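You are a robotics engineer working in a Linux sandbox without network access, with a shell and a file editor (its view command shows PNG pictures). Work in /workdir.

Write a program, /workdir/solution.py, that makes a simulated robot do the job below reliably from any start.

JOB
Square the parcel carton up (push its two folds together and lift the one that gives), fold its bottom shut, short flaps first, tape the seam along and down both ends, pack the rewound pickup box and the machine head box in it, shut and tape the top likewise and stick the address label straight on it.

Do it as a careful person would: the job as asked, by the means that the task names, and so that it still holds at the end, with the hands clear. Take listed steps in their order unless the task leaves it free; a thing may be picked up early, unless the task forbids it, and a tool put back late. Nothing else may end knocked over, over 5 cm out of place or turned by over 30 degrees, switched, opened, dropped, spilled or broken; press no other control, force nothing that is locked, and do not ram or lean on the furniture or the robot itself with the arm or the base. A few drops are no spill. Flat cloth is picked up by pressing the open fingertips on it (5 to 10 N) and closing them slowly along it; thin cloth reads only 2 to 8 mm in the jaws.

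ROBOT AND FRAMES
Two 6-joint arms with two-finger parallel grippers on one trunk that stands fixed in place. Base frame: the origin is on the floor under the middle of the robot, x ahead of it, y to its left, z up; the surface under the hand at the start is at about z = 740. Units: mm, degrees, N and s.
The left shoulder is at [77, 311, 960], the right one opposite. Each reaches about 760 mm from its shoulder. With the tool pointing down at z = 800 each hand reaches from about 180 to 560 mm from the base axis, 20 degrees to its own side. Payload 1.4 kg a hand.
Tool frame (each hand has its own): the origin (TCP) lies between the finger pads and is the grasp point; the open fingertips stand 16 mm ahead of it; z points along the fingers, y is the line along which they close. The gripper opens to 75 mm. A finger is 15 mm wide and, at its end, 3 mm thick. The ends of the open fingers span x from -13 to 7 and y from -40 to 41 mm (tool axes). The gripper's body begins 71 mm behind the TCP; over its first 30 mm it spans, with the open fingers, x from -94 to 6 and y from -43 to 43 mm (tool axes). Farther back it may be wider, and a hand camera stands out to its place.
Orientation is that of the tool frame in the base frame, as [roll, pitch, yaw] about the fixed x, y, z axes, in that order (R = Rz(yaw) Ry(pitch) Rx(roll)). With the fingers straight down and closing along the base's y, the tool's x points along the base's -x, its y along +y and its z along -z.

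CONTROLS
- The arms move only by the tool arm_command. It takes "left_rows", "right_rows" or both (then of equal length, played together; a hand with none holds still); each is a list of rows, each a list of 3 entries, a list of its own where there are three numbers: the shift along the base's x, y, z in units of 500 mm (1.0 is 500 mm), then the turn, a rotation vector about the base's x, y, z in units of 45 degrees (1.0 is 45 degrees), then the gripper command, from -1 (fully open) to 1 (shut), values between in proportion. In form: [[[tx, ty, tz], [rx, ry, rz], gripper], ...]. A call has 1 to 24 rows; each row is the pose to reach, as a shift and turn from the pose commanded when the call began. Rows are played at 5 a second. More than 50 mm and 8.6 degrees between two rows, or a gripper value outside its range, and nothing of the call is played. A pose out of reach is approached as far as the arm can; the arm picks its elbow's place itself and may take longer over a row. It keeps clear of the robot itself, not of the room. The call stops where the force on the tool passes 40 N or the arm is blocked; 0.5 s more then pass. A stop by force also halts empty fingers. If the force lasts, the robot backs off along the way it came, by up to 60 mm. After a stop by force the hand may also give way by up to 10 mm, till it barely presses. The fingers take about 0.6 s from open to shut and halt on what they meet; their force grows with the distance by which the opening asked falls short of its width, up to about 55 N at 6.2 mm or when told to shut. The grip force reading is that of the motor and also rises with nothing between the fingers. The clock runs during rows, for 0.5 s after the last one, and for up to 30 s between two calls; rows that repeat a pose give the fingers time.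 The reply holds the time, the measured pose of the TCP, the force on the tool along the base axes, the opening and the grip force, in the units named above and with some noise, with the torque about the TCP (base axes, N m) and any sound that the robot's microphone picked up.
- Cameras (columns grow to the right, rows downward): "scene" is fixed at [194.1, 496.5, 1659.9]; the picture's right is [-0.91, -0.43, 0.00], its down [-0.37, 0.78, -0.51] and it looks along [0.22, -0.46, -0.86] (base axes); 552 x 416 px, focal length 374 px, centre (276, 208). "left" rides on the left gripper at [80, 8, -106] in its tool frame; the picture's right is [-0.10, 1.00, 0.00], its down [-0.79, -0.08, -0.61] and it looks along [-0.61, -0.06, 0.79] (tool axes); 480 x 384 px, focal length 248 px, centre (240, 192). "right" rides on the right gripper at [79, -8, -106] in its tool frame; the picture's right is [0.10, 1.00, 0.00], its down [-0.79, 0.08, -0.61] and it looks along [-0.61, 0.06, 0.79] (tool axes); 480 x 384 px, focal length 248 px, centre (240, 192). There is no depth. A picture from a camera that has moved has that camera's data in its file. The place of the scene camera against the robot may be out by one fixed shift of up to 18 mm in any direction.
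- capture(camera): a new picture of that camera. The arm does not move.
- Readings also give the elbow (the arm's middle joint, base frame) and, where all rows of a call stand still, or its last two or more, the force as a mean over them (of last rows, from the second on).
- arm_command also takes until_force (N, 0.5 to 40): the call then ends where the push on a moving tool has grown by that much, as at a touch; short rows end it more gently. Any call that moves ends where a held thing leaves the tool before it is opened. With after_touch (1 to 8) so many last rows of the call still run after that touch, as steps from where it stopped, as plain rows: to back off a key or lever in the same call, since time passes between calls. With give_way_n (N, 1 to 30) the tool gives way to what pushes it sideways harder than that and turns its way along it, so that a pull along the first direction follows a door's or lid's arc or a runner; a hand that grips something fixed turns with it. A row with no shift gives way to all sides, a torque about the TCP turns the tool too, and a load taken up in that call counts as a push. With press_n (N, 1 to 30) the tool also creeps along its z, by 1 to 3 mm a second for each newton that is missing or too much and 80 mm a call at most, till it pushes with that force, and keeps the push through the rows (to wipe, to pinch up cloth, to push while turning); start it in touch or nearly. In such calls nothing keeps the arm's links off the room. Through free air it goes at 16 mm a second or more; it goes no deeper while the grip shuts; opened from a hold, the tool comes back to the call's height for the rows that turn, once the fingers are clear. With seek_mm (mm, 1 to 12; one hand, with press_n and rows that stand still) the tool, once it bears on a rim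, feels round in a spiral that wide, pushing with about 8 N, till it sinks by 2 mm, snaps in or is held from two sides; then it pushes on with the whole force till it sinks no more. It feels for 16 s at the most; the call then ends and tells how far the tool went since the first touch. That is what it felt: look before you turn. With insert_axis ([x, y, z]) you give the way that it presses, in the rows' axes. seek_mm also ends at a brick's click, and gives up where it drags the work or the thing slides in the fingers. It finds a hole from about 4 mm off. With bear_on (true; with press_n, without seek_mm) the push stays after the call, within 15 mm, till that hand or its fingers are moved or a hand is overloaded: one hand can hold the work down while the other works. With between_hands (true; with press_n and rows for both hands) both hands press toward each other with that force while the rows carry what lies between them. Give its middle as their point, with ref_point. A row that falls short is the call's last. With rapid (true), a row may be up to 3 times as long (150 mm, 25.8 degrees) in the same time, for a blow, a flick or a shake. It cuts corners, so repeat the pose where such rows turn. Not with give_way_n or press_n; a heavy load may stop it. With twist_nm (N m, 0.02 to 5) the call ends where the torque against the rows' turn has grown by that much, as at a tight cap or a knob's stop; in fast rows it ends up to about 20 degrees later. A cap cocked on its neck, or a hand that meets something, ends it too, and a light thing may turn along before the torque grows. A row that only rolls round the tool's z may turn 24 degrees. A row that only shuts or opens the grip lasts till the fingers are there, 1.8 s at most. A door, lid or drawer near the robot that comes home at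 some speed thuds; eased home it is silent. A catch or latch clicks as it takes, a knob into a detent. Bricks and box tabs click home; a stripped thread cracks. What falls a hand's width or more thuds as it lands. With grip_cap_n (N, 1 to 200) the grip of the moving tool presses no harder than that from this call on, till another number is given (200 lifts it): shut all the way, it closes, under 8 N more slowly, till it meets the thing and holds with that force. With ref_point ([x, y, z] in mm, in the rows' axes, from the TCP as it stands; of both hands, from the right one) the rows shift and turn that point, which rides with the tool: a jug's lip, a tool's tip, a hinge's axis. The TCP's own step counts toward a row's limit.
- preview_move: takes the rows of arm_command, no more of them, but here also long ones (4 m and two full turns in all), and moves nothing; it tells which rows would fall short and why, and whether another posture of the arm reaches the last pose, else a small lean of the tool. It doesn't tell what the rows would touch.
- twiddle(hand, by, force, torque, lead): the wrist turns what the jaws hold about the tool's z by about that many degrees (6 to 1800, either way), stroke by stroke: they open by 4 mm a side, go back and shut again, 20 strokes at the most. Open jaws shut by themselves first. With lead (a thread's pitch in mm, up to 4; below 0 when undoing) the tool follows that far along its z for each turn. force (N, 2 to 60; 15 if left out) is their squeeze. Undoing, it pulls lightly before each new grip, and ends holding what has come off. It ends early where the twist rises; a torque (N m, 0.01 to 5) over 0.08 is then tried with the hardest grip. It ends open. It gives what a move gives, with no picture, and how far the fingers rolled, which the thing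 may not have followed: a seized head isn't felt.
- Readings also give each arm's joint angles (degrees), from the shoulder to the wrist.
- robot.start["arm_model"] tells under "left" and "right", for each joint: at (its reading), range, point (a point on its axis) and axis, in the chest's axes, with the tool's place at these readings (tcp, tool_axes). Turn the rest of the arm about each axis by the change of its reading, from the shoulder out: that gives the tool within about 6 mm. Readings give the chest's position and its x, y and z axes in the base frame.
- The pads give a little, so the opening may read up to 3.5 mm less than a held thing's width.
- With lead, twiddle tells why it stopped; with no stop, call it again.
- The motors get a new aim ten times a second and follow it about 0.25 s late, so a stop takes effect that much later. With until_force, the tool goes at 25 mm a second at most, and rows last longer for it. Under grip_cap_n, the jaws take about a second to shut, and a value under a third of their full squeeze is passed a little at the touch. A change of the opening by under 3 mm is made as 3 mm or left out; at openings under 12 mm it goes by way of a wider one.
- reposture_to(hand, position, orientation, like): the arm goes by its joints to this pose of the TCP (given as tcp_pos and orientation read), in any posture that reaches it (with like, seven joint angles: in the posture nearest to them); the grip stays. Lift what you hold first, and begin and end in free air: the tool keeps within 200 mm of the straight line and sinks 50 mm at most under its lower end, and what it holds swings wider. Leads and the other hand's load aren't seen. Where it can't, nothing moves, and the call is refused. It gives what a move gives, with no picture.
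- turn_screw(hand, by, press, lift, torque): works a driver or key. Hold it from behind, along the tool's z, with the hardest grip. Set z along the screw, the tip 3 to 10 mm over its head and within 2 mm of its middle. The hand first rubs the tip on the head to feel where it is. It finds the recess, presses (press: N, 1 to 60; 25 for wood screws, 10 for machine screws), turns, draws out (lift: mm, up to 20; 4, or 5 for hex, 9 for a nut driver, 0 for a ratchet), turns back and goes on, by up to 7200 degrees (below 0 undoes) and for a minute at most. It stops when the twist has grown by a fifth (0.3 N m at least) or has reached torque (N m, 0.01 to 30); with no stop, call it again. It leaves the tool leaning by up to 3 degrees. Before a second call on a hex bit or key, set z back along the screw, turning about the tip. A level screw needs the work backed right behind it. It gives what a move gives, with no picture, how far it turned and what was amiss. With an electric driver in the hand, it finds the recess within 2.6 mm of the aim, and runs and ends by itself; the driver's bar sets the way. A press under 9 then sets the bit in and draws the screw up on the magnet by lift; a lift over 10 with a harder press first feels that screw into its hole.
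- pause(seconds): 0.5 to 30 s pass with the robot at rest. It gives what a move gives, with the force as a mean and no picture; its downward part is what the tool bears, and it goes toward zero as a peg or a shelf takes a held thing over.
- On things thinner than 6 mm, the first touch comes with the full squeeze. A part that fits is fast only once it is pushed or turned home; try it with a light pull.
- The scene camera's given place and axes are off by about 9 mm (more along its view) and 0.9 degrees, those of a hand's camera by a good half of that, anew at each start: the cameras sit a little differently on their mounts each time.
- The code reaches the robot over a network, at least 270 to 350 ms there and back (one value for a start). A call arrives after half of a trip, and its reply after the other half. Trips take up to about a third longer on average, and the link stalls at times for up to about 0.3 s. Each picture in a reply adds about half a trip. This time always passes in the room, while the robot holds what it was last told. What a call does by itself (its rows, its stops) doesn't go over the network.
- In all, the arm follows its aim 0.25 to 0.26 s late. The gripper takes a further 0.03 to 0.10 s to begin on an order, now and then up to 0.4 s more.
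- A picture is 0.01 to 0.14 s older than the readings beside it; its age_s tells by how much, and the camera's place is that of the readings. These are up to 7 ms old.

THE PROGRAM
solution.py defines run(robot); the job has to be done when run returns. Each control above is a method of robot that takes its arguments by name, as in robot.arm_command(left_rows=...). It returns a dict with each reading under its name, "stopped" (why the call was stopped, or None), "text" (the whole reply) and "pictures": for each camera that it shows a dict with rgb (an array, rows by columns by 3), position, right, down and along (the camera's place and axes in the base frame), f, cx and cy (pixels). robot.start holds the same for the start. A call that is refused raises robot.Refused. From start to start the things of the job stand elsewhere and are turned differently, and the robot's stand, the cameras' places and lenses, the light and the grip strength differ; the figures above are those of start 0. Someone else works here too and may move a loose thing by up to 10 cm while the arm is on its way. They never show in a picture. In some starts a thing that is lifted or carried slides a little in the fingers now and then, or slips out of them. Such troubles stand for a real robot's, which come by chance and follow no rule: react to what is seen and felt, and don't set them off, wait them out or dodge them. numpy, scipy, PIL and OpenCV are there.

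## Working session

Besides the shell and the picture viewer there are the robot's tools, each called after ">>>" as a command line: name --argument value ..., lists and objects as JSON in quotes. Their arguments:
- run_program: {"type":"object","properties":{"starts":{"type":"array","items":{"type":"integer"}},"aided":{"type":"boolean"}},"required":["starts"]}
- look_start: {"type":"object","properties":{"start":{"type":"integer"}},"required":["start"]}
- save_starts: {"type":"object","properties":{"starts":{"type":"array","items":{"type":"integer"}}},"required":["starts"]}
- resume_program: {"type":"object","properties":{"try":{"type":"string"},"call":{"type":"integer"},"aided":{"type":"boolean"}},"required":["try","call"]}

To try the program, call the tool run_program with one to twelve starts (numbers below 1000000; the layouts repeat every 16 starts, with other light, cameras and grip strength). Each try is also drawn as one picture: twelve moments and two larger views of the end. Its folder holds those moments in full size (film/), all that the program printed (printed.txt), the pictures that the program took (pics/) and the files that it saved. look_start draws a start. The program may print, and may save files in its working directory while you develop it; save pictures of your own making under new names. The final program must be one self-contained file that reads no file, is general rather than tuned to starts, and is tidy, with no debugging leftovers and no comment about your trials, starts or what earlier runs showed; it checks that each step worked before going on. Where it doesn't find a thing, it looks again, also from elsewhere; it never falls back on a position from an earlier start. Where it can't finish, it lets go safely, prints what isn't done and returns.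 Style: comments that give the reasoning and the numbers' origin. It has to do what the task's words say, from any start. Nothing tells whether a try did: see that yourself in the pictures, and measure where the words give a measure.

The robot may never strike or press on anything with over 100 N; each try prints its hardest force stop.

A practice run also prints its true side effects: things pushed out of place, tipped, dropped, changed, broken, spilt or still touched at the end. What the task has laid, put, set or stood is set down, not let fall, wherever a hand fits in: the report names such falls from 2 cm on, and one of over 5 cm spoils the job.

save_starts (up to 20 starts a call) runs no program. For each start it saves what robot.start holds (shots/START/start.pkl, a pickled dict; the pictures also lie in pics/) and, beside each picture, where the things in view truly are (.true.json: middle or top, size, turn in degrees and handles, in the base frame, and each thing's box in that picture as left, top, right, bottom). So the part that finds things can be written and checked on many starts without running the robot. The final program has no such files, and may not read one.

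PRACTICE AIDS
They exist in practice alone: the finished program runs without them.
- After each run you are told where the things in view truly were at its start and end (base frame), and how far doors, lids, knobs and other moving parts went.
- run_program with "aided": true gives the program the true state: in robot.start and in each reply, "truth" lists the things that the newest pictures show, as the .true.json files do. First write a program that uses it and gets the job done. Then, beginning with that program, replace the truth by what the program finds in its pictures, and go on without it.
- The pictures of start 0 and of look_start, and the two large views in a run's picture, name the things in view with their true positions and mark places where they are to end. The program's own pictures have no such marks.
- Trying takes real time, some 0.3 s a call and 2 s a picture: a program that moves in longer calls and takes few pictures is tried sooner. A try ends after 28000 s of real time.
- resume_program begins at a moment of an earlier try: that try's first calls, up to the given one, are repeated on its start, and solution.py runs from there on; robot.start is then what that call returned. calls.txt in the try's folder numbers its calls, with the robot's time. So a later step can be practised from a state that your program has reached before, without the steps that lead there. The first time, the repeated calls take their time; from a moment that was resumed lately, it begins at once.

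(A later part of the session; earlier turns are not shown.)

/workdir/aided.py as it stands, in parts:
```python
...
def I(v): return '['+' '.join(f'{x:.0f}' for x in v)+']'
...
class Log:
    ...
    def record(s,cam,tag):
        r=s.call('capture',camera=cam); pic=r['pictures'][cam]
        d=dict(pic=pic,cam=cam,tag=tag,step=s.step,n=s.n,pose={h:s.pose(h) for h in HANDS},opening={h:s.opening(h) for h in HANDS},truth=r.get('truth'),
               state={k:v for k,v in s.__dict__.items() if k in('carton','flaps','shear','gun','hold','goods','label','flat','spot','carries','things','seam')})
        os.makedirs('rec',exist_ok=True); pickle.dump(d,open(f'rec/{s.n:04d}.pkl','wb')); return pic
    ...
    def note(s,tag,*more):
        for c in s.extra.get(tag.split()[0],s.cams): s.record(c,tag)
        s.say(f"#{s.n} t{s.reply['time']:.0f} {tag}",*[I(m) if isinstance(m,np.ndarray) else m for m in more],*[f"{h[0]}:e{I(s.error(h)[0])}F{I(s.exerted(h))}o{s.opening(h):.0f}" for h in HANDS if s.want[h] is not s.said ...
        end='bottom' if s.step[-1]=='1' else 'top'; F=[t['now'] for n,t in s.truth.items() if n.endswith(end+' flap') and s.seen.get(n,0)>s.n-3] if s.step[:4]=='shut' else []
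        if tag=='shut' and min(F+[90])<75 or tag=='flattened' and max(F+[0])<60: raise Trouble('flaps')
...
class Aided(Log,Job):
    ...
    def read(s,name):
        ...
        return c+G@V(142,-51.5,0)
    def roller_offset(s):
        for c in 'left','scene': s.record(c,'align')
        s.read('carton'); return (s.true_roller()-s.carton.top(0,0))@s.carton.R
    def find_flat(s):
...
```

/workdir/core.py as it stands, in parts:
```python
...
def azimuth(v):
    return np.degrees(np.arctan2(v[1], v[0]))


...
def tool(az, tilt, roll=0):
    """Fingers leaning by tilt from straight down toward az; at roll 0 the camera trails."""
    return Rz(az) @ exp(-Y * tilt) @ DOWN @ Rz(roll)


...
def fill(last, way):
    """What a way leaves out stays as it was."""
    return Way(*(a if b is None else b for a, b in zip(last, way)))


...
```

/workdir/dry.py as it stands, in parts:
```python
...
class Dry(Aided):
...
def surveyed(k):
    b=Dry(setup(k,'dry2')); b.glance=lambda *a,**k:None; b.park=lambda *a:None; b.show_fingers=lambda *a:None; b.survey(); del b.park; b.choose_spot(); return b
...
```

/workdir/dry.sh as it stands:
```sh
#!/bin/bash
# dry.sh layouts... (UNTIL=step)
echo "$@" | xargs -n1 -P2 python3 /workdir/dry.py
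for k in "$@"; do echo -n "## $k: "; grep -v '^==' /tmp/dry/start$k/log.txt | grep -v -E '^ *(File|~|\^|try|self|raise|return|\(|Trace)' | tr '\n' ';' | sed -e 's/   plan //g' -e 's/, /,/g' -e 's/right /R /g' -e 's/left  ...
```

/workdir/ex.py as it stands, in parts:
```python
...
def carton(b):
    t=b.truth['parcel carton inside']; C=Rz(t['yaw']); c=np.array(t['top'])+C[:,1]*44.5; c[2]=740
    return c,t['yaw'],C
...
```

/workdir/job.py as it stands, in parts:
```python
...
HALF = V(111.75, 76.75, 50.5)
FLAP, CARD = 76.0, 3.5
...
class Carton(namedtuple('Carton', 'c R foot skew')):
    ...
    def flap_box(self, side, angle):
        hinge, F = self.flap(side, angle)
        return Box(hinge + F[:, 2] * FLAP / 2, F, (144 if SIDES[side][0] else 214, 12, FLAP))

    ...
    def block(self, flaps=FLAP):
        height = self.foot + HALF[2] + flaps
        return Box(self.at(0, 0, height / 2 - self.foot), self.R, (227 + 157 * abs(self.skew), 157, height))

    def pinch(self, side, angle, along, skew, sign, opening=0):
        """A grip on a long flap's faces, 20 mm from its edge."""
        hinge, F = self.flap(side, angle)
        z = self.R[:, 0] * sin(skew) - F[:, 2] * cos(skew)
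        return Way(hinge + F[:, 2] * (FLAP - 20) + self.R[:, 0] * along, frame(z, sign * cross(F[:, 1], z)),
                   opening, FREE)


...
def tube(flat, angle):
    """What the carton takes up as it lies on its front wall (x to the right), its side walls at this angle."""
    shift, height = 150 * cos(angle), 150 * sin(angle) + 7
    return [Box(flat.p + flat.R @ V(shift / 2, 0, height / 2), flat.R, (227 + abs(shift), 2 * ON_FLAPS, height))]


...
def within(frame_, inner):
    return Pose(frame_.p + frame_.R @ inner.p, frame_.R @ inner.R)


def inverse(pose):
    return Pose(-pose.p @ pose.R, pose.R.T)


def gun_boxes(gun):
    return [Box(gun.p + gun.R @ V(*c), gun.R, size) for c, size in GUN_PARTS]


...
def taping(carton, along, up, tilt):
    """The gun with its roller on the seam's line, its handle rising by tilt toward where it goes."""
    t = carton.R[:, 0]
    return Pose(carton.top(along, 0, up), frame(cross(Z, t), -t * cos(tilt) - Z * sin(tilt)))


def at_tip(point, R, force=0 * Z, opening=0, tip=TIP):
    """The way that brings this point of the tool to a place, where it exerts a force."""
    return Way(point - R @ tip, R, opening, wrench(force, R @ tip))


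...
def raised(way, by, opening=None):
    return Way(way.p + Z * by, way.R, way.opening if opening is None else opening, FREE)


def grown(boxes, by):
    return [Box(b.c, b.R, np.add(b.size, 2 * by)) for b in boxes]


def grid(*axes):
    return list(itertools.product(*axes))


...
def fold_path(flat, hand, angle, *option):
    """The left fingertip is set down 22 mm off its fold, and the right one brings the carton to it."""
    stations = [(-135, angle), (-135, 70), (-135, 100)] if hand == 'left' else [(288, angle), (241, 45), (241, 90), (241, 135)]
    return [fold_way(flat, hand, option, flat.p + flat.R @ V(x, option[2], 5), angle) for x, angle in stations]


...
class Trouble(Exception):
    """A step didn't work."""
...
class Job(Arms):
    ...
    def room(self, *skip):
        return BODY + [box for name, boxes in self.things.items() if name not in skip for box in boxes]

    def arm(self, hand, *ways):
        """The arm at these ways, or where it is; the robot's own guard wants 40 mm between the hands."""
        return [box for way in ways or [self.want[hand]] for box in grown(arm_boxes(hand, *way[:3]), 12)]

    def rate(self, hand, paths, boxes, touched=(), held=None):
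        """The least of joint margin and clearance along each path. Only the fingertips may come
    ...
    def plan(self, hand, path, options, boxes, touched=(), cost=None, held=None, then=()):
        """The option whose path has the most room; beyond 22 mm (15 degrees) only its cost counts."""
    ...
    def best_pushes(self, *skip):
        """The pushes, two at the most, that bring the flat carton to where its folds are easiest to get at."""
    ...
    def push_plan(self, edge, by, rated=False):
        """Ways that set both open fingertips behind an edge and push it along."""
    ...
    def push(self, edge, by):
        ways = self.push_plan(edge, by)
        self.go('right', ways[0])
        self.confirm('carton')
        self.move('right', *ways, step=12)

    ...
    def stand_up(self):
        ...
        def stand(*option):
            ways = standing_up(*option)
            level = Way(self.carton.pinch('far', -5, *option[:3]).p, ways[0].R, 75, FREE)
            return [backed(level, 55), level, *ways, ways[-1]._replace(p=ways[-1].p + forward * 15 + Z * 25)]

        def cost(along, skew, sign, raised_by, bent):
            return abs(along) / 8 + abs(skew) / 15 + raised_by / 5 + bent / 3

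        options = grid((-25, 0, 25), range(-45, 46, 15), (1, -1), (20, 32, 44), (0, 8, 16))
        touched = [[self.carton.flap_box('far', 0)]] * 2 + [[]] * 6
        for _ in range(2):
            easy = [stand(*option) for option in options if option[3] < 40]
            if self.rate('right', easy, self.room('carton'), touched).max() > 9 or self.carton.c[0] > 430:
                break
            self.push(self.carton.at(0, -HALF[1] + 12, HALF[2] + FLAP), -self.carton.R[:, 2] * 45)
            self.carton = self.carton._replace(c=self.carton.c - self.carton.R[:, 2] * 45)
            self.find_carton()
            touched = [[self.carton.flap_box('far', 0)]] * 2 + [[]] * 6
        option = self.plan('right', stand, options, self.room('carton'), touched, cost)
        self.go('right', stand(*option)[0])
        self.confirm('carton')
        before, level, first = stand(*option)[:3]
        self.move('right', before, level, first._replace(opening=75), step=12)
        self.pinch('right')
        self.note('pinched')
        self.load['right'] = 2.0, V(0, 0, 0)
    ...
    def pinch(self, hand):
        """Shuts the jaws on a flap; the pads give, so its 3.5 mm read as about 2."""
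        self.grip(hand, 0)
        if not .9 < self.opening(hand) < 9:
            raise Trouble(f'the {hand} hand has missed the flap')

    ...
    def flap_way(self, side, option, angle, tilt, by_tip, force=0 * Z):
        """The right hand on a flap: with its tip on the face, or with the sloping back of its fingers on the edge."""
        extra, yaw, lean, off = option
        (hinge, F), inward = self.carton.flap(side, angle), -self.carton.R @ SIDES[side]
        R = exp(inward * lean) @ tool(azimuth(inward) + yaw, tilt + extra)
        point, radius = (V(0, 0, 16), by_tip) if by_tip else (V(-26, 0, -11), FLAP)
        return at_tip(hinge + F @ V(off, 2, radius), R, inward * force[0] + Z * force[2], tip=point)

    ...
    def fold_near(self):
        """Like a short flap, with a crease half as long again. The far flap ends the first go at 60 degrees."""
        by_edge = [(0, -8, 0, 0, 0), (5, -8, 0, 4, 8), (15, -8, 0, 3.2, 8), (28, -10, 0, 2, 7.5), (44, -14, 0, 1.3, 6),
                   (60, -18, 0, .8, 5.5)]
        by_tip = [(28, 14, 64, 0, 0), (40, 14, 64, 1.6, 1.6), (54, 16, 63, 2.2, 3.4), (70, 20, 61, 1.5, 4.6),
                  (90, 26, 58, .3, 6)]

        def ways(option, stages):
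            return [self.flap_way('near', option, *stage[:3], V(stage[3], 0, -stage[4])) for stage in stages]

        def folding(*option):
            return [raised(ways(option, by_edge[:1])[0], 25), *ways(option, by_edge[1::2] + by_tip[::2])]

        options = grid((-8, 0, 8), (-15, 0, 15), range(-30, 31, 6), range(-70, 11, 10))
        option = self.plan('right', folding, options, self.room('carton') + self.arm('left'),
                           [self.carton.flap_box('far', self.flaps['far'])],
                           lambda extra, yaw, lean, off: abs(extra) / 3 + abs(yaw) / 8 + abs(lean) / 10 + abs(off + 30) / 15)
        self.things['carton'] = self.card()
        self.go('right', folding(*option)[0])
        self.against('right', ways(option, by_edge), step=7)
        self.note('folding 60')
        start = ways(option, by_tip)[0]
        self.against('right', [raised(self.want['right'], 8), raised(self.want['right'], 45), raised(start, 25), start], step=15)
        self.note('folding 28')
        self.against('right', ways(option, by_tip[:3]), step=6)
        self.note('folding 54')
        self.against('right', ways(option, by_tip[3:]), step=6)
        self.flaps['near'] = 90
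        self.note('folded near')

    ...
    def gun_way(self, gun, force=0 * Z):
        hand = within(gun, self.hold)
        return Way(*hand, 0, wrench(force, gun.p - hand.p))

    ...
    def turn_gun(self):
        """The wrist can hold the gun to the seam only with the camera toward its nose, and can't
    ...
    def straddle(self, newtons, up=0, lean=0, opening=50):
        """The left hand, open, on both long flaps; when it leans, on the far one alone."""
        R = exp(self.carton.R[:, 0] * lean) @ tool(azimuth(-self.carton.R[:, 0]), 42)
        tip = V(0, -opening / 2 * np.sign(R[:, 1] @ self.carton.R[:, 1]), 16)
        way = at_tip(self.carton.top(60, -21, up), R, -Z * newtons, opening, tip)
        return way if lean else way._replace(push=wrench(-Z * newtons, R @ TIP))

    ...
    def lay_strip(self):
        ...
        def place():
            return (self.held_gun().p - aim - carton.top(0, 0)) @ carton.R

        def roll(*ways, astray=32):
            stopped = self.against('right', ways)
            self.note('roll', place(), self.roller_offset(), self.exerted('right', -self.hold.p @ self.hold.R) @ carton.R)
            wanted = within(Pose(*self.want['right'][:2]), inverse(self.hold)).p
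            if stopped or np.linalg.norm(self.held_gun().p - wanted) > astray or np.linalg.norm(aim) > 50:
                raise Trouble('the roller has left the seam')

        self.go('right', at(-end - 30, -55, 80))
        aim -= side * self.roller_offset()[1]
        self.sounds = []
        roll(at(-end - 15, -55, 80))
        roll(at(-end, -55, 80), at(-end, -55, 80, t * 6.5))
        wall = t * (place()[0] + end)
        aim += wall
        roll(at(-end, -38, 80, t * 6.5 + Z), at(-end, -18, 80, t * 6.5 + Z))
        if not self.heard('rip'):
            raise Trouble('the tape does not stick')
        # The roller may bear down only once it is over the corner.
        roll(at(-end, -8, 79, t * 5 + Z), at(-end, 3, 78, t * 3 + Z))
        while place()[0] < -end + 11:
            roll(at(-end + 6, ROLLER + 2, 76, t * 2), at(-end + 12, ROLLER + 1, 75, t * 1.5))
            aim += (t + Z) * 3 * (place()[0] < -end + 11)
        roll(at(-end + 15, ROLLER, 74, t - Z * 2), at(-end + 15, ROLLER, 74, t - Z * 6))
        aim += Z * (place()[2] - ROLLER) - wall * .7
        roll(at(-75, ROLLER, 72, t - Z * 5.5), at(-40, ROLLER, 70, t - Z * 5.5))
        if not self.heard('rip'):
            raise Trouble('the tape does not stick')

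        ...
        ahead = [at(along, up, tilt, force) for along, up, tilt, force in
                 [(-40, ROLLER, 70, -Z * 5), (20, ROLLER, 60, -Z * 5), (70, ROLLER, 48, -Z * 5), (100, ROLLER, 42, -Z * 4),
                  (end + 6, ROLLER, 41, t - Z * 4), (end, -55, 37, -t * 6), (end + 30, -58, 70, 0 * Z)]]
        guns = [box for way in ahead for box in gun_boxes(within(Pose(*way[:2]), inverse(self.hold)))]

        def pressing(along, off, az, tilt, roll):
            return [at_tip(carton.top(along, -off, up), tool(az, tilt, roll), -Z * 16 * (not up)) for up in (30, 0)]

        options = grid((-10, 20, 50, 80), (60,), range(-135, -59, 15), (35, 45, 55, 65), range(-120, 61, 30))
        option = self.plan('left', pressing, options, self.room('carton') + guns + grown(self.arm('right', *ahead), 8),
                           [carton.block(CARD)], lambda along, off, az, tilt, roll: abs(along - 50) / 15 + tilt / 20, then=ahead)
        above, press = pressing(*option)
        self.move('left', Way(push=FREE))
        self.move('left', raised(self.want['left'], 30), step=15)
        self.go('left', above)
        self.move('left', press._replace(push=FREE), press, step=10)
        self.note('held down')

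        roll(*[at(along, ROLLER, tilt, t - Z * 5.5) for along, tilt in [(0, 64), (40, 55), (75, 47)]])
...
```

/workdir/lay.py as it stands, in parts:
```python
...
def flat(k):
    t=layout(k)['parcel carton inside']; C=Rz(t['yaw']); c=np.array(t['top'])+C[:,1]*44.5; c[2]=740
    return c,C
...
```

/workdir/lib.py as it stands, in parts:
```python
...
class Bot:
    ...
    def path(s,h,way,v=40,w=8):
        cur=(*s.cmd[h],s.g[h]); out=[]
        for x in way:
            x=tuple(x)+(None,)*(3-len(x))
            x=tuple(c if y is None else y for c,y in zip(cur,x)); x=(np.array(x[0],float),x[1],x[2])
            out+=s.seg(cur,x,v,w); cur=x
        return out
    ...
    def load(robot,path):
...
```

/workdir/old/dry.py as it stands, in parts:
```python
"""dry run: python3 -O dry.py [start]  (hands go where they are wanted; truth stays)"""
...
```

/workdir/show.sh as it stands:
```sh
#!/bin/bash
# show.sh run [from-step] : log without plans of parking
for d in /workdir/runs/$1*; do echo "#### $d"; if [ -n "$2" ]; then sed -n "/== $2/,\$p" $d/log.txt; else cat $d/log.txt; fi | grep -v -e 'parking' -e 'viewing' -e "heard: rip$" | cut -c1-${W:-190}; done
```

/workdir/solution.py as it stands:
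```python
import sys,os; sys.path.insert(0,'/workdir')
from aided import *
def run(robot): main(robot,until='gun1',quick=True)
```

```bash
cd /workdir; ./show.sh 087 | cut -c1-150
```

```text
#### /workdir/runs/087_start15
resumed /workdir/runs/086_start15/ck_shut1_176_t329.90.pkl
== shut1 call 176 t330 real 0
   plan left corner (-75, 1) 25
#186 t344 corner l:e[-0 0 -1]F[0 -1 -3]o2 r:e[-1 0 -1]F[0 0 0]o75 | bB=-6 lB=68 lW=87 rB=70 in[378 -119 916] y-53 t93
   plan right flattening (-12, 5, 8) 8
#190 t353 flattened r:e[-2 -1 -2]F[0 1 -3]o0 | bB=-9 lB=97 lW=87 rB=102 in[375 -120 911] y-54 t90
#194 t361 latched l:e[2 2 4]F[1 -1 -3]o2 r:e[-1 0 -4]F[0 -2 1]o0 | bB=44 lB=84 lW=87 rB=89 in[375 -122 911] y-55 t90
   plan right folding (8, 0, -18, -40) 10
#198 t374 folding 60 r:e[-7 -6 3]F[1 1 -6]o0 | bB=45 fB=56 lB=88 lW=89 rB=87 in[378 -125 911] y-55 t90
#200 t379 folding 28 r:e[-0 0 1]F[1 0 -1]o0 | bB=44 bT=4 fB=28 lB=86 lW=90 rB=87 in[383 -123 911] y-53 t90
#202 t382 folding 54 r:e[1 2 2]F[2 1 -4]o0 | bB=45 bT=3 fB=52 lB=87 lW=90 rB=87 in[382 -125 911] y-54 t90
#204 t384 folded near r:e[4 3 4]F[1 0 -7]o0 | bB=45 fB=90 lB=90 lW=90 rB=90 in[382 -126 911] y-54 t90
   plan left folding (45, 50, -60, 0) 23
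#212 t408 closing far 44 5 l:e[0 0 -2]F[-3 -3 -2]o0 r:e[3 4 3]F[4 1 -12]o0 | bB=43 fB=90 lB=90 lW=90 rB=90 in[382 -126 911] y-54 t90
#213 t410 closing far 63 5 l:e[3 2 1]F[-3 -3 -5]o0 | bB=65 fB=90 lB=90 lW=90 rB=90 in[381 -127 911] y-54 t90
#214 t412 closing far 83 5 l:e[1 2 0]F[-1 -2 -5]o0 | bB=87 fB=90 fT=3 lB=90 lW=90 rB=90 in[381 -127 911] y-54 t90
#216 t413 folded far l:e[2 2 3]F[-1 -3 -7]o0 | bB=90 fB=90 fT=3 lB=90 lW=90 rB=90 in[381 -127 911] y-54 t90
#221 t423 shut l:e[-11 -18 20]F[4 -1 -13]o50 r:e[-3 -18 -27]F[-8 4 14]o0 | bB=80 fB=70 fT=4 lB=89 lW=88 rB=89 in[375 -135 911] y-52 t90
Traceback (most recent call last):
  File "/workdir/aided.py", line 140, in main
    try: step(); break
         ~~~~^^
  File "/workdir/job.py", line 858, in shut
    self.note('shut')
    ~~~~~~~~~^^^^^^^^
  File "/workdir/aided.py", line 35, in note
    if tag=='shut' and min(F+[90])<75 or tag=='flattened' and max(F+[0])<60: raise Trouble('flaps')
                                                                             ^^^^^^^^^^^^^^^^^^^^^^
job.Trouble: flaps
```

```bash
cd /workdir; python3 recs.py 087_start15 | tail -8; cat recs.py | head -40; tail -12 runs/087_start15/calls.txt | cut -c1-200
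```

```text
180s:confirm carton 181l:confirm carton 182r:confirm carton 186s:corner 190s:flattened 194s:latched 198s:folding 60 200s:folding 28 202s:folding 54 204s:folded near 216s:folded far 220s:shut 221l:shut
"""recs.py run n1 n2 ... [-c cols] [-s scale] [-b x0,y0,x1,y1]: montage of recorded pictures -> v/a.png; no numbers: list"""
import pickle,sys,glob
from PIL import Image,ImageDraw
from tools import montage
import job; job.Carton.__new__.__defaults__=(0.,)
a=sys.argv[1:]; opt={'-c':'3','-s':'.9','-b':''}
for k in opt:
    if k in a: i=a.index(k); opt[k]=a[i+1]; del a[i:i+2]
ims=[]; run=None
if len(a)==1:
    print(' '.join(f"{d['n']}{d['cam'][0]}:{d['tag']}" for d in (pickle.load(open(f,'rb')) for f in sorted(glob.glob(f'runs/{a[0]}*/rec/*.pkl'))))); sys.exit()
for x in a:
    if run is None or not x.isdigit(): run=x; continue
    d=pickle.load(open(glob.glob(f'runs/{run}*/rec/{int(x):04d}.pkl')[0],'rb')); im=Image.fromarray(d['pic']['rgb'])
    if opt['-b'] and d['cam']=='scene':
        im=im.crop(tuple(map(int,opt['-b'].split(',')))); im=im.resize((480,int(480*im.height/im.width)),Image.LANCZOS)
    ImageDraw.Draw(im).text((3,3),f"{x} {d['tag']}",fill=(255,255,0)); ims.append(im)
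montage(ims,int(opt['-c']),'v/a.png',float(opt['-s']))
210 400.4 s arm_command
211 406.1 s arm_command
212 408.3 s arm_command
213 410.2 s arm_command
214 412.0 s arm_command
215 413.3 s arm_command
216 413.6 s capture
217 419.4 s arm_command
218 421.5 s arm_command
219 423.2 s arm_command
220 423.6 s capture
221 424.1 s capture
```

```bash
cd /workdir; python3 recs.py 087_start15 216 220 221 -c 3 -s 1 -b 230,130,450,310
```

```text
(no output)
```

View /workdir/v/a.png

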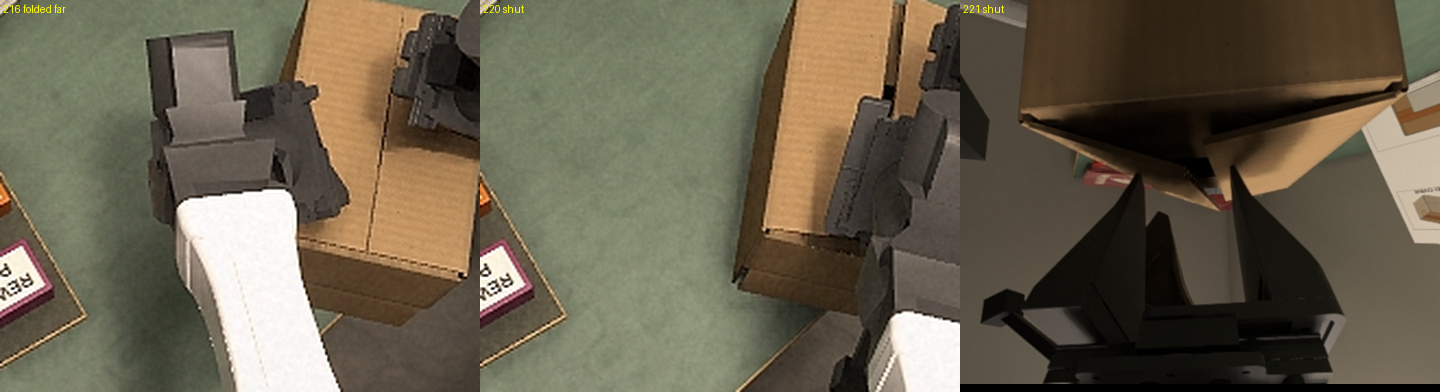

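```bash
cd /workdir; cat > t10.py <<'E'
import sys,pickle,glob; sys.path.insert(0,'/workdir')
from dry import *
b=Dry.__new__(Dry); b.__dict__.update(pickle.load(open(glob.glob('/workdir/runs/086_start15/ck_shut1*')[0],'rb')))
os.chdir('/tmp')
by_edge = [(0, -8, 0, 0, 0), (5, -8, 0, 4, 8), (15, -8, 0, 3.2, 8), (28, -10, 0, 2, 7.5), (44, -14, 0, 1.3, 6),(60, -18, 0, .8, 5.5)]
by_tip = [(28, 14, 64, 0, 0), (40, 14, 64, 1.6, 1.6), (54, 16, 63, 2.2, 3.4), (70, 20, 61, 1.5, 4.6),(90, 26, 58, .3, 6)]
def ways(option, stages): return [b.flap_way('near', option, *stage[:3], V(stage[3], 0, -stage[4])) for stage in stages]
def folding(*option): return [raised(ways(option, by_edge[:1])[0], 25), *ways(option, by_edge[1::2] + by_tip[::2])]
options = grid((-8, 0, 8,16), (-30,-15, 0, 15,30), range(-30, 31, 6), range(-90, 11, 10))
for c in [(378,-122),(360,-230),(460,-160)]:
  for d in (-4,0,4):
    az=azimuth(BASE['left']-V(*c,0))+1+d
    b.carton=b.carton._replace(c=V(*c,866.5),R=Rz(az)); b.flaps['far']=45
    left=b.arm('left',b.carton.pinch('far',45,88,-75,1)); st=b.arm('left',b.straddle(0),b.straddle(0,0,18))
    out=[]
    for boxes in (left,left+st):
        sc=b.rate('right',[folding(*o) for o in options],BODY+boxes,[b.carton.flap_box('far',45)])
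        i=np.argsort(-sc)[0]; out.append((options[i],round(sc[i])))
    q=np.array([ik('right',w.p,w.R)[0] for w in folding(*options[i])])
    print(c,round(az),out,I(q.min(0)),I(q.max(0)))
E
python3 t10.py
```

```text
(378, -122) 124 [((16, 0, 0, -30), 20), ((16, 0, 0, -60), 19)] [15 -8 81 17 -0 -17] [21 26 131 75 12 -13]
(378, -122) 128 [((16, 0, 0, -20), 20), ((16, 0, -6, -80), 19)] [13 -6 80 16 -6 -23] [21 26 129 74 12 -17]
(378, -122) 132 [((16, 0, 0, -20), 20), ((16, 0, -6, -70), 19)] [14 -6 80 17 -6 -26] [22 26 129 73 14 -20]
(360, -230) 117 [((16, 0, 0, -50), 19), ((16, 0, 0, -60), 19)] [-7 -17 96 23 -1 -30] [4 15 137 75 22 -22]
(360, -230) 121 [((16, 0, 0, -40), 19), ((16, 0, 0, -60), 19)] [-8 -15 95 25 -1 -35] [5 16 135 75 25 -26]
(360, -230) 125 [((16, 0, 0, -30), 19), ((16, 0, 0, -60), 19)] [-9 -12 94 26 -1 -39] [5 16 133 76 27 -30]
(460, -160) 128 [((16, 0, -12, -10), 17), ((16, 30, -12, -90), 17)] [1 17 59 40 -13 -65] [14 40 97 77 29 -54]
(460, -160) 132 [((16, 0, -12, -40), 17), ((16, 30, -12, -90), 17)] [1 19 59 44 -12 -69] [15 41 93 76 31 -58]
(460, -160) 136 [((16, 0, -12, -40), 17), ((16, 15, -12, -80), 17)] [3 15 57 30 -12 -56] [16 41 103 77 27 -46]
```

```bash
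cd /workdir; sed -i 's/options = grid((-8, 0, 8,16), (-30,-15, 0, 15,30), range(-30, 31, 6), range(-90, 11, 10))/options = grid((0, 6,12), (-15, 0, 15), range(-30, 31, 6), range(-80, 11, 10))/' t10.py; python3 t10.py
python3 - <<'E'
s=open('/workdir/job.py').read()
s=s.replace('''        options = grid((-8, 0, 8), (-15, 0, 15), range(-30, 31, 6), range(-70, 11, 10))
        option = self.plan('right', folding, options, self.room('carton') + self.arm('left'),
''','''        options = grid((0, 6, 12), (-15, 0, 15), range(-30, 31, 6), range(-80, 11, 10))
        left = self.arm('left', self.want['left'], self.straddle(0), self.straddle(0, 0, 18))
        option = self.plan('right', folding, options, self.room('carton') + left,
''').replace("lambda extra, yaw, lean, off: abs(extra) / 3 + abs(yaw) / 8 + abs(lean) / 10 + abs(off + 30) / 15)","lambda extra, yaw, lean, off: extra / 3 + abs(yaw) / 8 + abs(lean) / 6 + abs(off + 30) / 15)")
open('/workdir/job.py','w').write(s)
E
```

```text
(378, -122) 124 [((12, 15, -6, -80), 15), ((12, 15, -6, -80), 15)] [12 -3 78 27 -9 -34] [22 29 123 78 17 -26]
(378, -122) 128 [((12, 15, -6, -50), 16), ((12, 15, -6, -80), 15)] [11 -1 77 28 -9 -38] [22 29 121 78 20 -30]
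(378, -122) 132 [((12, 15, -6, -20), 16), ((12, 15, -6, -80), 16)] [11 1 76 30 -9 -43] [23 30 118 77 22 -34]
(360, -230) 117 [((12, 0, -6, -10), 16), ((12, 0, -6, -80), 16)] [-6 -14 92 25 -8 -31] [4 18 133 75 15 -22]
(360, -230) 121 [((12, 0, -6, 0), 16), ((12, 0, -6, -70), 16)] [-5 -14 93 26 -8 -33] [6 18 133 75 17 -24]
(360, -230) 125 [((12, 0, -6, -20), 16), ((12, 0, -6, -80), 16)] [-7 -10 91 27 -8 -39] [5 19 130 75 20 -29]
(460, -160) 128 [((12, -15, -24, -80), 12), ((12, 0, -18, -80), 10)] [10 8 54 15 -19 -32] [17 44 115 81 4 -21]
(460, -160) 132 [((12, 0, -18, -60), 13), ((12, -15, -18, -80), 10)] [11 8 52 9 -17 -22] [16 45 118 81 -3 -10]
(460, -160) 136 [((12, 15, -12, -30), 13), ((12, -15, -18, -80), 11)] [10 8 52 9 -17 -25] [16 45 117 80 1 -14]
```

>>> resume_program --try "runs/086_start15" --call 176 --aided true

```text
start 15: the program ran to its end; ended at 545 s after 135 calls; force stops 0; side effects: tape gun is still touched; picture: runs/088_start15/film.png
truly, at the start (base frame, mm): parcel carton middle [468.0, -90.0, 742.0], turned -68.0 degrees; rewound pickup box middle [516.0, 191.0, 772.0], turned 80.0 degrees; parcel carton inside top [427.0, -107.0, 818.0], turned -68.0 degrees; machine head box middle [604.0, 175.0, 769.0], turned 80.0 degrees; address label middle [588.0, 335.0, 827.0], turned -10.0 degrees; parcel carton left bottom flap middle [376.0, -89.0, 748.0], turned to 0.0 degrees (shut 90.0, open 0.0); parcel carton front bottom flap middle [386.0, -123.0, 742.0], turned to 0.0 degrees (shut 90.0, open 0.0); parcel carton left wall middle [455.0, -57.0, 748.0], turned to 2.0 degrees (shut 90.0, open 0.0); parcel carton back bottom flap middle [442.0, -262.0, 751.0], turned to 0.0 degrees (shut 90.0, open 0.0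); parcel carton left top flap middle [533.0, -25.0, 748.0], turned to 0.0 degrees (shut 90.0, open 0.0); parcel carton front top flap middle [550.0, -57.0, 742.0], turned to 0.0 degrees (shut 90.0, open 0.0); parcel carton back wall middle [524.0, -229.0, 751.0], turned to 178.0 degrees (shut 90.0, open 0.0); label feeder middle [593.0, 361.0, 789.0], turned -10.0 degrees; parcel carton back top flap middle [606.0, -195.0, 751.0], turned to 0.0 degrees (shut 90.0, open 0.0)
truly, at the end (base frame, mm): parcel carton middle [395.0, -184.0, 866.0], turned -29.0 degrees; rewound pickup box middle [516.0, 191.0, 772.0], turned 80.0 degrees; parcel carton inside top [433.0, -117.0, 911.0], turned -29.0 degrees; machine head box middle [604.0, 175.0, 769.0], turned 80.0 degrees; address label middle [588.0, 335.0, 827.0], turned -10.0 degrees; red tape gun middle [394.0, -134.0, 1147.0], turned -51.0 degrees; parcel carton left bottom flap middle [369.0, -81.0, 913.0], turned to 89.9 degrees (shut 90.0, open 0.0); parcel carton front bottom flap middle [414.0, -151.0, 917.0], turned to 90.2 degrees (shut 90.0, open 0.0); parcel carton back bottom flap middle [452.0, -83.0, 917.0], turned to 90.2 degrees (shut 90.0, open 0.0); parcel carton right bottom flap middle [497.0, -153.0, 913.0], turned to 89.9 degrees (shut 90.0, open 0.0); parcel carton left wall middle [335.0, -62.0, 866.0], turned to 89.9 degrees (shut 90.0, open 0.0); parcel carton back wall middle [471.0, -50.0, 866.0], turned to 90.1 degrees (shut 90.0, open 0.0); olive work board middle [576.0, 270.0, 746.0], turned -10.0 degrees; label feeder middle [593.0, 361.0, 789.0], turned -10.0 degrees; parcel carton left top flap middle [335.0, -62.0, 782.0], turned to 0.1 degrees (shut 90.0, open 0.0); parcel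 carton back top flap middle [471.0, -49.0, 778.0], turned to -2.1 degrees (shut 90.0, open 0.0)
truly, parts that move: parcel carton left bottom flap turns from 90 (shut) to 0 (open) degrees: 0 at the start, 0 to 96.8 on the way, 89.9 at the end; parcel carton front bottom flap turns from 90 (shut) to 0 (open) degrees: 0 at the start, 0 to 90.3 on the way, 90.2 at the end; parcel carton left wall turns from 90 (shut) to 0 (open) degrees: 2 at the start, 2 to 90 on the way, 89.9 at the end; parcel carton back bottom flap turns from 90 (shut) to 0 (open) degrees: 0 at the start, -9.3 to 90.3 on the way, 90.2 at the end; parcel carton left top flap turns from 90 (shut) to 0 (open) degrees: 0 at the start, 0 to 0.1 on the way, 0.1 at the end; parcel carton front top flap turns from 90 (shut) to 0 (open) degrees: 0 at the start, -0.2 to 2.2 on the way, 0.7 at the end; parcel carton back wall turns from 90 (shut) to 0 (open) degrees: 178 at the start, 90 to 178 on the way, 90.1 at the end; parcel carton back top flap turns from 90 (shut) to 0 (open) degrees: 0 at the start, -2.4 to 4.3 on the way, -2.1 at the end
```

```bash
cd /workdir; ./show.sh 088 | cut -c1-150
```

```text
#### /workdir/runs/088_start15
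resumed /workdir/runs/087_start15/ck_shut1_176_t329.90.pkl
== shut1 call 176 t330 real 0
   plan left corner (-75, 1) 25
#186 t345 corner l:e[-1 0 -1]F[0 -1 -3]o2 r:e[-1 0 -1]F[0 0 0]o75 | bB=-6 lB=68 lW=87 rB=70 in[378 -119 915] y-53 t93
   plan right flattening (-12, 5, 8) 8
#190 t353 flattened r:e[-2 -1 -2]F[0 1 -3]o0 | bB=-9 bT=4 lB=96 lW=87 rB=102 in[375 -120 911] y-54 t90
#194 t361 latched l:e[1 2 4]F[2 -1 -4]o2 r:e[0 0 -3]F[0 -1 1]o0 | bB=43 lB=84 lW=87 rB=89 in[375 -122 911] y-55 t90
   plan right folding (12, 0, -6, -60) 14
#199 t377 folding 60 r:e[-12 -10 4]F[1 1 -6]o0 | bB=45 bT=3 fB=51 lB=88 lW=89 rB=87 in[379 -125 911] y-55 t90
#201 t381 folding 28 r:e[-0 1 -1]F[-0 0 0]o0 | bB=45 bT=4 fB=25 lB=86 lW=90 rB=87 in[385 -123 911] y-53 t90
#203 t384 folding 54 r:e[-2 1 3]F[3 1 -5]o0 | bB=45 bT=3 fB=47 lB=87 lW=90 rB=87 in[383 -125 911] y-54 t90
#205 t387 folded near r:e[3 3 4]F[1 0 -7]o0 | bB=45 bT=3 fB=90 lB=90 lW=90 rB=90 in[383 -125 911] y-54 t90
   plan left folding (75, 40, -30, 0) 25
#213 t408 closing far 45 5 l:e[-4 -5 2]F[-3 -2 -3]o0 r:e[2 3 3]F[4 1 -12]o0 | bB=47 fB=90 lB=90 lW=90 rB=90 in[382 -126 911] y-54 t90
#214 t410 closing far 66 5 l:e[-1 -2 2]F[-2 -2 -5]o0 | bB=70 fB=90 lB=90 lW=90 rB=90 in[382 -126 911] y-54 t90
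#215 t412 closing far 82 5 l:e[1 0 4]F[-0 -2 -6]o0 | bB=88 fB=90 lB=90 lW=90 rB=90 in[382 -126 911] y-54 t90
#217 t413 folded far l:e[1 1 6]F[-0 -2 -8]o0 | bB=90 fB=90 lB=90 lW=90 rB=90 in[382 -126 911] y-54 t90
#222 t422 shut l:e[-1 -3 8]F[1 -1 -10]o50 r:e[-1 1 -3]F[-1 -0 2]o0 | bB=90 bT=4 fB=90 lB=90 lW=90 rB=90 in[384 -125 911] y-54 t90
== take1 call 222 t422 real 182
#233 t442 gun taken r:e[1 2 -3]F[-1 -1 1]o22 | bB=90 bT=4 fB=90 lB=90 lW=90 rB=90 in[384 -125 911] y-54 t90
== tape1 call 233 t442 real 217
   confirm carton moved [9 -0 0]
#243 t459 roll [-142 -2 -53] [-134 -5 -55] [0 0 -0] | bB=90 bT=4 fB=90 lB=90 lW=90 rB=90 in[384 -125 911] y-54 t90
#246 t462 roll [-124 -2 -54] [-124 -3 -54] [6 0 -0] | bB=90 bT=4 fB=90 lB=90 lW=90 rB=90 in[384 -125 911] y-54 t90
#249 t465 roll [-125 -6 -16] [-124 -8 -17] [7 2 2] | bB=90 bT=4 fB=90 lB=90 lW=90 rB=90 RIP in[384 -125 911] y-54 t90
#252 t468 roll [-106 -13 12] [-95 -15 11] [1 1 0] | bB=90 bT=4 fB=90 lB=90 lW=90 rB=90 in[384 -125 911] y-54 t90
#255 t471 roll [-94 -3 10] [-88 -7 10] [-0 -0 -6] | bB=90 bT=4 fB=90 lB=90 lW=90 rB=90 RIP in[384 -125 911] y-54 t90
#258 t475 roll [-36 -3 12] [-33 -5 10] [0 -0 -6] | bB=90 bT=4 fB=90 lB=90 lW=90 rB=90 RIP in[384 -125 911] y-54 t90
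   plan left pressing (80, 60, -105, 65, -30) 21
#265 t491 held down l:e[-1 -0 2]F[0 -1 -16]o0 | bB=90 bT=3 fB=90 lB=90 lW=90 rB=90 in[383 -125 911] y-54 t90
#269 t498 roll [79 -3 13] [78 -9 10] [1 0 -6] | bB=90 bT=3 fB=90 lB=90 lW=90 rB=90 RIP in[383 -125 911] y-54 t90
#272 t501 roll [92 -2 13] [92 -9 9] [1 -0 -5] | bB=90 bT=3 fB=90 lB=90 lW=90 rB=90 in[383 -125 911] y-54 t90
#275 t504 roll [102 -2 11] [101 -10 9] [0 -1 -4] | bB=90 bT=3 fB=90 lB=90 lW=90 rB=90 RIP in[383 -125 911] y-54 t90
#278 t506 roll [108 -3 11] [106 -10 10] [1 -0 -4] | bB=90 bT=3 fB=90 lB=90 lW=90 rB=90 in[383 -125 911] y-54 t90
#281 t509 roll [133 -6 -4] [133 -15 -8] [-0 -1 -2] | bB=90 bT=3 fB=90 lB=90 lW=90 rB=90 in[383 -125 911] y-54 t90
#284 t512 roll [131 -2 -16] [126 -11 -20] [-1 -1 -0] | bB=90 bT=3 fB=90 lB=90 lW=90 rB=90 in[383 -125 911] y-54 t90
#287 t514 roll [130 -2 -16] [126 -12 -20] [-2 -1 0] | bB=90 fB=90 lB=90 lW=90 rB=90 in[383 -125 911] y-54 t90
#290 t516 roll [122 2 -12] [128 -10 -16] [-3 -1 0] | bB=90 fB=90 lB=90 lW=90 rB=90 in[387 -125 911] y-52 t90
#293 t518 roll [122 1 -10] [126 -11 -16] [-6 -1 -0] | bB=90 fB=90 lB=90 lW=90 rB=90 RIP in[387 -125 911] y-52 t90
#296 t521 roll [123 2 -39] [126 -15 -47] [-7 -2 -1] | bB=90 fB=90 lB=90 lW=90 rB=90 RIP in[397 -125 911] y-46 t90
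#299 t524 roll [108 10 -43] [132 -14 -52] [-6 -3 -1] | bB=90 fB=90 lB=90 lW=90 rB=90 in[428 -116 913] y-30 t90
  #300 !  heard: snap
#302 t526 roll [104 9 -43] [133 -13 -51] [-5 -1 -1] | bB=90 fB=90 lB=90 lW=90 rB=90 in[433 -117 911] y-29 t90
#305 t530 roll [165 -1 -51] [179 -43 -59] [0 1 -0] | bB=90 fB=90 lB=90 lW=90 rB=90 in[433 -117 911] y-29 t90
#311 t544 taped l:e[1 -1 -0]F[-0 0 0]o74 r:e[-1 1 4]F[1 0 -1]o22 | bB=90 fB=90 lB=90 lW=90 rB=90 in[433 -117 911] y-29 t90
== gun1 call 311 t544 real 481
```

```bash
cd /workdir; cat > t11.py <<'E'
import sys,pickle,glob; sys.path.insert(0,'/workdir')
from dry import *
b=Dry.__new__(Dry); b.__dict__.update(pickle.load(open(glob.glob('/workdir/runs/088_start15/ck_tape1*')[0],'rb')))
os.chdir('/tmp'); self=b
for c,foot in [((378,-122),ON_FLAPS),((378,-122),ON_BOTTOM),((360,-230),ON_FLAPS),((460,-160),ON_FLAPS),((460,-160),ON_BOTTOM)]:
  for d in (-3,3):
    az=azimuth(BASE['left']-V(*c,0))+1+d
    carton=b.carton=b.carton._replace(c=V(*c,740+foot),R=Rz(az),foot=foot); t=carton.R[:,0]; end=124.5
    def at(along, up, tilt, force=0 * Z): return self.gun_way(taping(carton, along, up, tilt), force)
    ahead = [at(along, up, tilt, force) for along, up, tilt, force in
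                 [(-40, ROLLER, 70, -Z * 5), (20, ROLLER, 60, -Z * 5), (70, ROLLER, 48, -Z * 5), (100, ROLLER, 42, -Z * 4),
                  (end + 6, ROLLER, 41, t - Z * 4), (end, -55, 37, -t * 6), (end + 30, -58, 70, 0 * Z)]]
    guns = [box for way in ahead for box in gun_boxes(within(Pose(*way[:2]), inverse(self.hold)))]
    def pressing(along, off, az, tilt, roll): return [at_tip(carton.top(along, -off, up), tool(az, tilt, roll), -Z * 16 * (not up)) for up in (30, 0)]
    out=[]
    for al in (0,25,50,80):
      for off in (52,60):
        options = grid((al,), (off,), range(-135, -59, 15), (35, 45, 55, 65), range(-120, 61, 30))
        sc=b.rate('left',[pressing(*o) for o in options],BODY+guns+grown(self.arm('right', *ahead), 8),[carton.block(CARD)])
        out.append(f'{al},{off}:{sc.max():.0f}')
    print(c,foot,round(az),*out)
E
python3 t11.py
```

```text
(378, -122) 126.5 125 0,52:18 0,60:20 25,52:17 25,60:23 50,52:18 50,60:20 80,52:21 80,60:24
(378, -122) 126.5 131 0,52:22 0,60:28 25,52:22 25,60:29 50,52:22 50,60:29 80,52:22 80,60:29
(378, -122) 54.0 125 0,52:19 0,60:27 25,52:19 25,60:25 50,52:21 50,60:27 80,52:21 80,60:29
(378, -122) 54.0 131 0,52:22 0,60:29 25,52:22 25,60:29 50,52:22 50,60:29 80,52:22 80,60:30
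(360, -230) 126.5 118 0,52:16 0,60:12 25,52:16 25,60:20 50,52:19 50,60:20 80,52:21 80,60:26
(360, -230) 126.5 124 0,52:19 0,60:22 25,52:21 25,60:27 50,52:21 50,60:27 80,52:21 80,60:29
(460, -160) 126.5 129 0,52:14 0,60:16 25,52:14 25,60:16 50,52:18 50,60:22 80,52:20 80,60:26
(460, -160) 126.5 135 0,52:20 0,60:21 25,52:20 25,60:26 50,52:21 50,60:29 80,52:21 80,60:29
(460, -160) 54.0 129 0,52:15 0,60:16 25,52:18 25,60:22 50,52:21 50,60:28 80,52:22 80,60:29
(460, -160) 54.0 135 0,52:20 0,60:25 25,52:21 25,60:29 50,52:21 50,60:29 80,52:21 80,60:29
```

```bash
cd /workdir; python3 - <<'E'
s=open('/workdir/job.py').read()
s=s.replace("options = grid((-10, 20, 50, 80), (60,), range(-135, -59, 15)","options = grid((0, 25, 50), (58,), range(-135, -59, 15)")
s=s.replace("abs(along - 50) / 15 + tilt / 20, then=ahead)","along / 8 + tilt / 20, then=ahead)")
s=s.replace('''            raise Trouble('the tape does not stick')

        # The tape now holds''','''            raise Trouble('the tape does not stick')
        aim -= side * (self.roller_offset()[1] - place()[1])

        # The tape now holds''')
s=s.replace("aim -= side * self.roller_offset()[1]\n","aim -= side * (self.roller_offset()[1] - place()[1])\n")
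s=s.replace("self.note('roll', place(), self.roller_offset(),","self.note('roll', place(), self.roller_offset(False),")
s=s.replace('''            easy = [stand(*option) for option in options if option[3] < 40]
            if self.rate('right', easy, self.room('carton'), touched).max() > 9 or self.carton.c[0] > 430:
                break
            self.push(self.carton.at(0, -HALF[1] + 12, HALF[2] + FLAP), -self.carton.R[:, 2] * 45)
''','''            easy = [stand(*option) for option in options if option[3] < 40]
            away = self.carton.at(0, -HALF[1] + 12, HALF[2] + FLAP), -self.carton.R[:, 2] * 45
            if (self.rate('right', easy, self.room('carton'), touched).max() > 9 or self.carton.c[0] > 430
                    or self.push_plan(*away, rated=True) < 3):
                break
            self.push(*away)
''')
open('/workdir/job.py','w').write(s)
s=open('/workdir/aided.py').read()
s=s.replace('''    def roller_offset(s):
        for c in 'left','scene': s.record(c,'align')
''','''    def roller_offset(s,full=True):
        for c in ('left','scene','right') if full else ('scene',): s.record(c,'align' if full else 'rolling')
''')
open('/workdir/aided.py','w').write(s)
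s=open('/workdir/dry.py').read()
s=s.replace("def roller_offset(s):","def roller_offset(s,*a):")
open('/workdir/dry.py','w').write(s)
E
UNTIL=find2 SC=99 ./dry.sh 12 1; cat t7.py
```

```text
## 12: R showing (75,64,75) 37;R showing (90,64,75) 22;R showing (90,76,75) 24;L showing (-120,64,-90) 25;L showing (-90,76,-75) 22;L showing (-75,64,-75) 36;R turning (-80,-100,20) 27;R pushing (24,180) 26;   drawn to [425 -253];L pushing (24,0,0) -1;R pushing (24,0,0) 21;R stand (0,-15,-1,32,8) 25;

## 1: R showing (75,64,60) 37;R showing (75,64,75) 36;R showing (105,64,75) 35;L showing (15,64,60) 34;L showing (-90,76,-60) 23;L showing (-60,76,-75) 24;R turning (-60,-60,10) 25;R pushing (16,180) 23;   drawn to [405 -293];L pushing (24,0,0) 21;R pushing (12,0,-30) 17;R stand (0,-15,-1,44,0) 16;

from dry import *
for k in map(int,sys.argv[1:]):
    t0=time.process_time(); b=surveyed(k); o=[f'{k} e{b.edge} {I(b.flat.p[:2])} {azimuth(b.flat.R[:,0]):.0f} gun{I(within(b.gun,CARRYING[0]).p[:2])}']
    b.say=lambda *a:None; b.go=lambda *a:None; b.move=lambda *a,**k:None; b.grip=b.drag=b.pinch=b.go; b.park=b.go
    b.take_gun=lambda *a:None; b.put_gun=lambda g:(b.things.update(gun=gun_boxes(g)),o.append(f'>{I(within(g,CARRYING[0]).p[:2])}/{azimuth(g.R[:,0]):.0f}'))
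    b.planned=lambda h,p,op,sc:p.__name__ in('pushing','stand') and o.append(f'{h[0]}{tuple(map(int,op))}={sc:.0f}'.replace(' ',''))
    b.find_flat=lambda:(b.things.update(carton=tube(b.flat,b.angle)),b.angle<12 and o.append(f'=>{I(b.flat.p[:2])}{azimuth(b.flat.R[:,0]):.0f}'))
    b.turn_gun(); b.square_up(); b.stand_up()
    print(*o,f'{time.process_time()-t0:.0f}s',flush=True)
```

```bash
cd /workdir; cat > t12.py <<'E'
from dry import *
import matplotlib; matplotlib.use('Agg'); import matplotlib.pyplot as plt
k=int(sys.argv[1]); b=surveyed(k); b.say=print; b.go=lambda *a:None; b.move=lambda *a,**k:None
b.take_gun=lambda *a:None; b.put_gun=lambda g:b.things.update(gun=gun_boxes(g),old=b.things['gun'])
print(b.best_pushes('gun')); b.turn_gun(); old=b.things.pop('old'); r=b.best_pushes(); print(r)
def draw(boxes,c):
    for x in boxes:
        P=x.c+(np.array(grid((-.5,.5),(-.5,.5),(-.5,.5)))*x.size)@x.R.T; h=cv2.convexHull(P[:,:2].astype(np.float32))[:,0]; plt.fill(-h[:,1],h[:,0],c,alpha=.3)
for n,bx in b.things.items(): draw(bx,'b')
draw(old,'r'); draw(BODY,'k'); draw(tube(r[2],2),'g'); draw(tube(b.best_pushes('gun')[2],2),'y'); plt.axhline(b.edge); plt.gca().set_aspect(1); plt.savefig('/workdir/v/a.png',dpi=90,bbox_inches='tight')
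E
python3 t12.py 12 2>&1 | cut -c1-250; python3 -c "
import json; T=json.load(open('/workdir/known/12.json')); print({n:(t.get('centre'),t.get('yaw')) for n,t in T.items() if 'flap' not in n and 'wall' not in n})"
```

```text
Traceback (most recent call last):
  File "/workdir/t12.py", line 2, in <module>
    import matplotlib; matplotlib.use('Agg'); import matplotlib.pyplot as plt
    ^^^^^^^^^^^^^^^^^
ModuleNotFoundError: No module named 'matplotlib'
{'rewound pickup box': ([427.0, -29.0, 772.0], 130.0), 'parcel carton inside': (None, -90.0), 'machine head box': ([490.0, 36.0, 769.0], 131.0), 'address label': ([354.0, 124.0, 827.0], 41.0), 'label feeder': ([337.0, 143.0, 789.0], 41.0), 'olive work board': ([398.0, 73.0, 746.0], 41.0), 'carton leaflet': ([728.0, -310.0, 873.0], -90.0), 'red tape gun': ([428.0, -630.0, 769.0], 0.0), 'polishing cloth': ([446.0, -880.0, 758.0], None), 'parcel carton': ([388.0, -240.0, 742.0], -90.0)}
```

```bash
cd /workdir; cat > t12.py <<'E'
from dry import *
k=int(sys.argv[1]); b=surveyed(k); b.say=print; b.go=lambda *a:None; b.move=lambda *a,**k:None
b.take_gun=lambda *a:None; b.put_gun=lambda g:b.things.update(gun=gun_boxes(g),old=b.things['gun'])
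r0=b.best_pushes('gun'); b.turn_gun(); old=b.things.pop('old'); r=b.best_pushes()
for x in r0,r: print(round(x[0],1),[(I(p[0]),I(p[1])) for p in x[1]],I(x[2].p))
im=np.full((450,800,3),255,np.uint8)
def draw(boxes,c):
    for x in boxes:
        P=x.c+(np.array(grid((-.5,.5),(-.5,.5),(-.5,.5)))*x.size)@x.R.T; h=cv2.convexHull(P[:,:2].astype(np.float32))[:,0]; cv2.polylines(im,[np.int32(np.c_[250-h[:,1]/2,420-h[:,0]/2])],True,c)
for n,bx in b.things.items(): draw(bx,(255,0,0))
draw(old,(0,0,255)); draw(BODY,(0,0,0)); draw(tube(r[2],2),(0,160,0)); draw(tube(r0[2],2),(0,180,220)); im[int(420-b.edge/2)]=128; cv2.imwrite('/workdir/v/a.png',im)
E
python3 t12.py 12 2>&1 | cut -c1-250
```

```text
5.6 [('[448 -127 740]', '[0 -110 0]')] [381 -348 740]
-1.5 [('[261 -185 740]', '[40 0 0]')] [425 -253 740]
```

View /workdir/v/a.png

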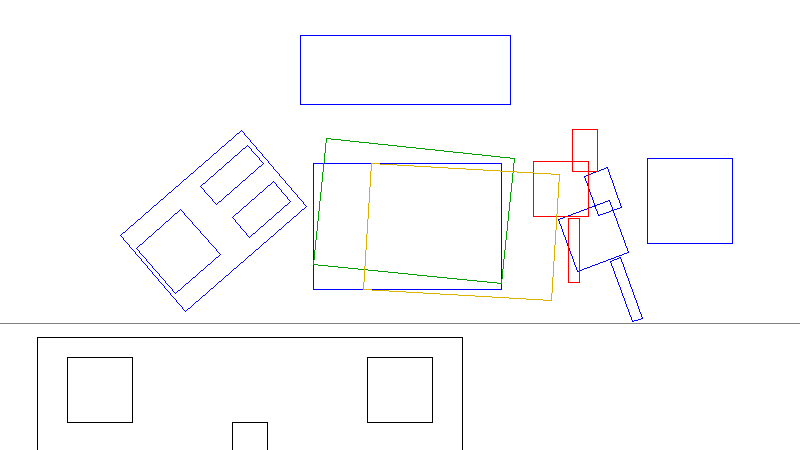

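```bash
cd /workdir; python3 - <<'E'
from dry import *
b=surveyed(12); b.say=print; b.go=lambda *a:None; b.move=lambda *a,**k:None
b.take_gun=lambda *a:None; b.put_gun=lambda g:b.things.update(gun=gun_boxes(g)); b.turn_gun()
print(b.truth['polishing cloth'])
options = grid((16, 24, 32), (-14, 0, 14), (-30, 0))
for dx,dy in grid((0,40),(0,-25,-40,-60,-75,-110)):
    f=Pose(b.flat.p+V(dx,dy,0),b.flat.R)
    print(dx,dy,[round(b.rate(h,[fold_path(f,h,2,*o) for o in options],b.room('carton','board'),b.things['board']).max()) for h in HANDS])
for off in -60,0,60:
    edge=-X*188+Y*off; print(off,b.push_plan(b.flat.p+b.flat.R@(X*75+edge),b.flat.R@X*70,rated=True))
E
```

```text
{'name': 'polishing cloth', 'centre': [446.0, -880.0, 758.0], 'corners': [[351.0, -896.0, 763.0], [505.0, -956.0, 767.0], [549.0, -869.0, 758.0], [471.0, -774.0, 741.0]], 'top_z': 802.0, 'own_corners': [[380.0, -816.0, 741.0], [351.0, -896.0, 763.0], [502.0, -876.0, 741.0], [471.0, -774.0, 741.0]], 'lies_open': 0.25}
0 0 [-4, 46]
0 -25 [0, 31]
0 -40 [0, 20]
0 -60 [2, 5]
0 -75 [6, 0]
0 -110 [27, -8]
40 0 [-1, 45]
40 -25 [-8, 25]
40 -40 [-4, 18]
40 -60 [1, 5]
40 -75 [10, -1]
40 -110 [31, -3]
-60 45.492654200878754
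0 16.46372807438846
60 28.280926952457094
```

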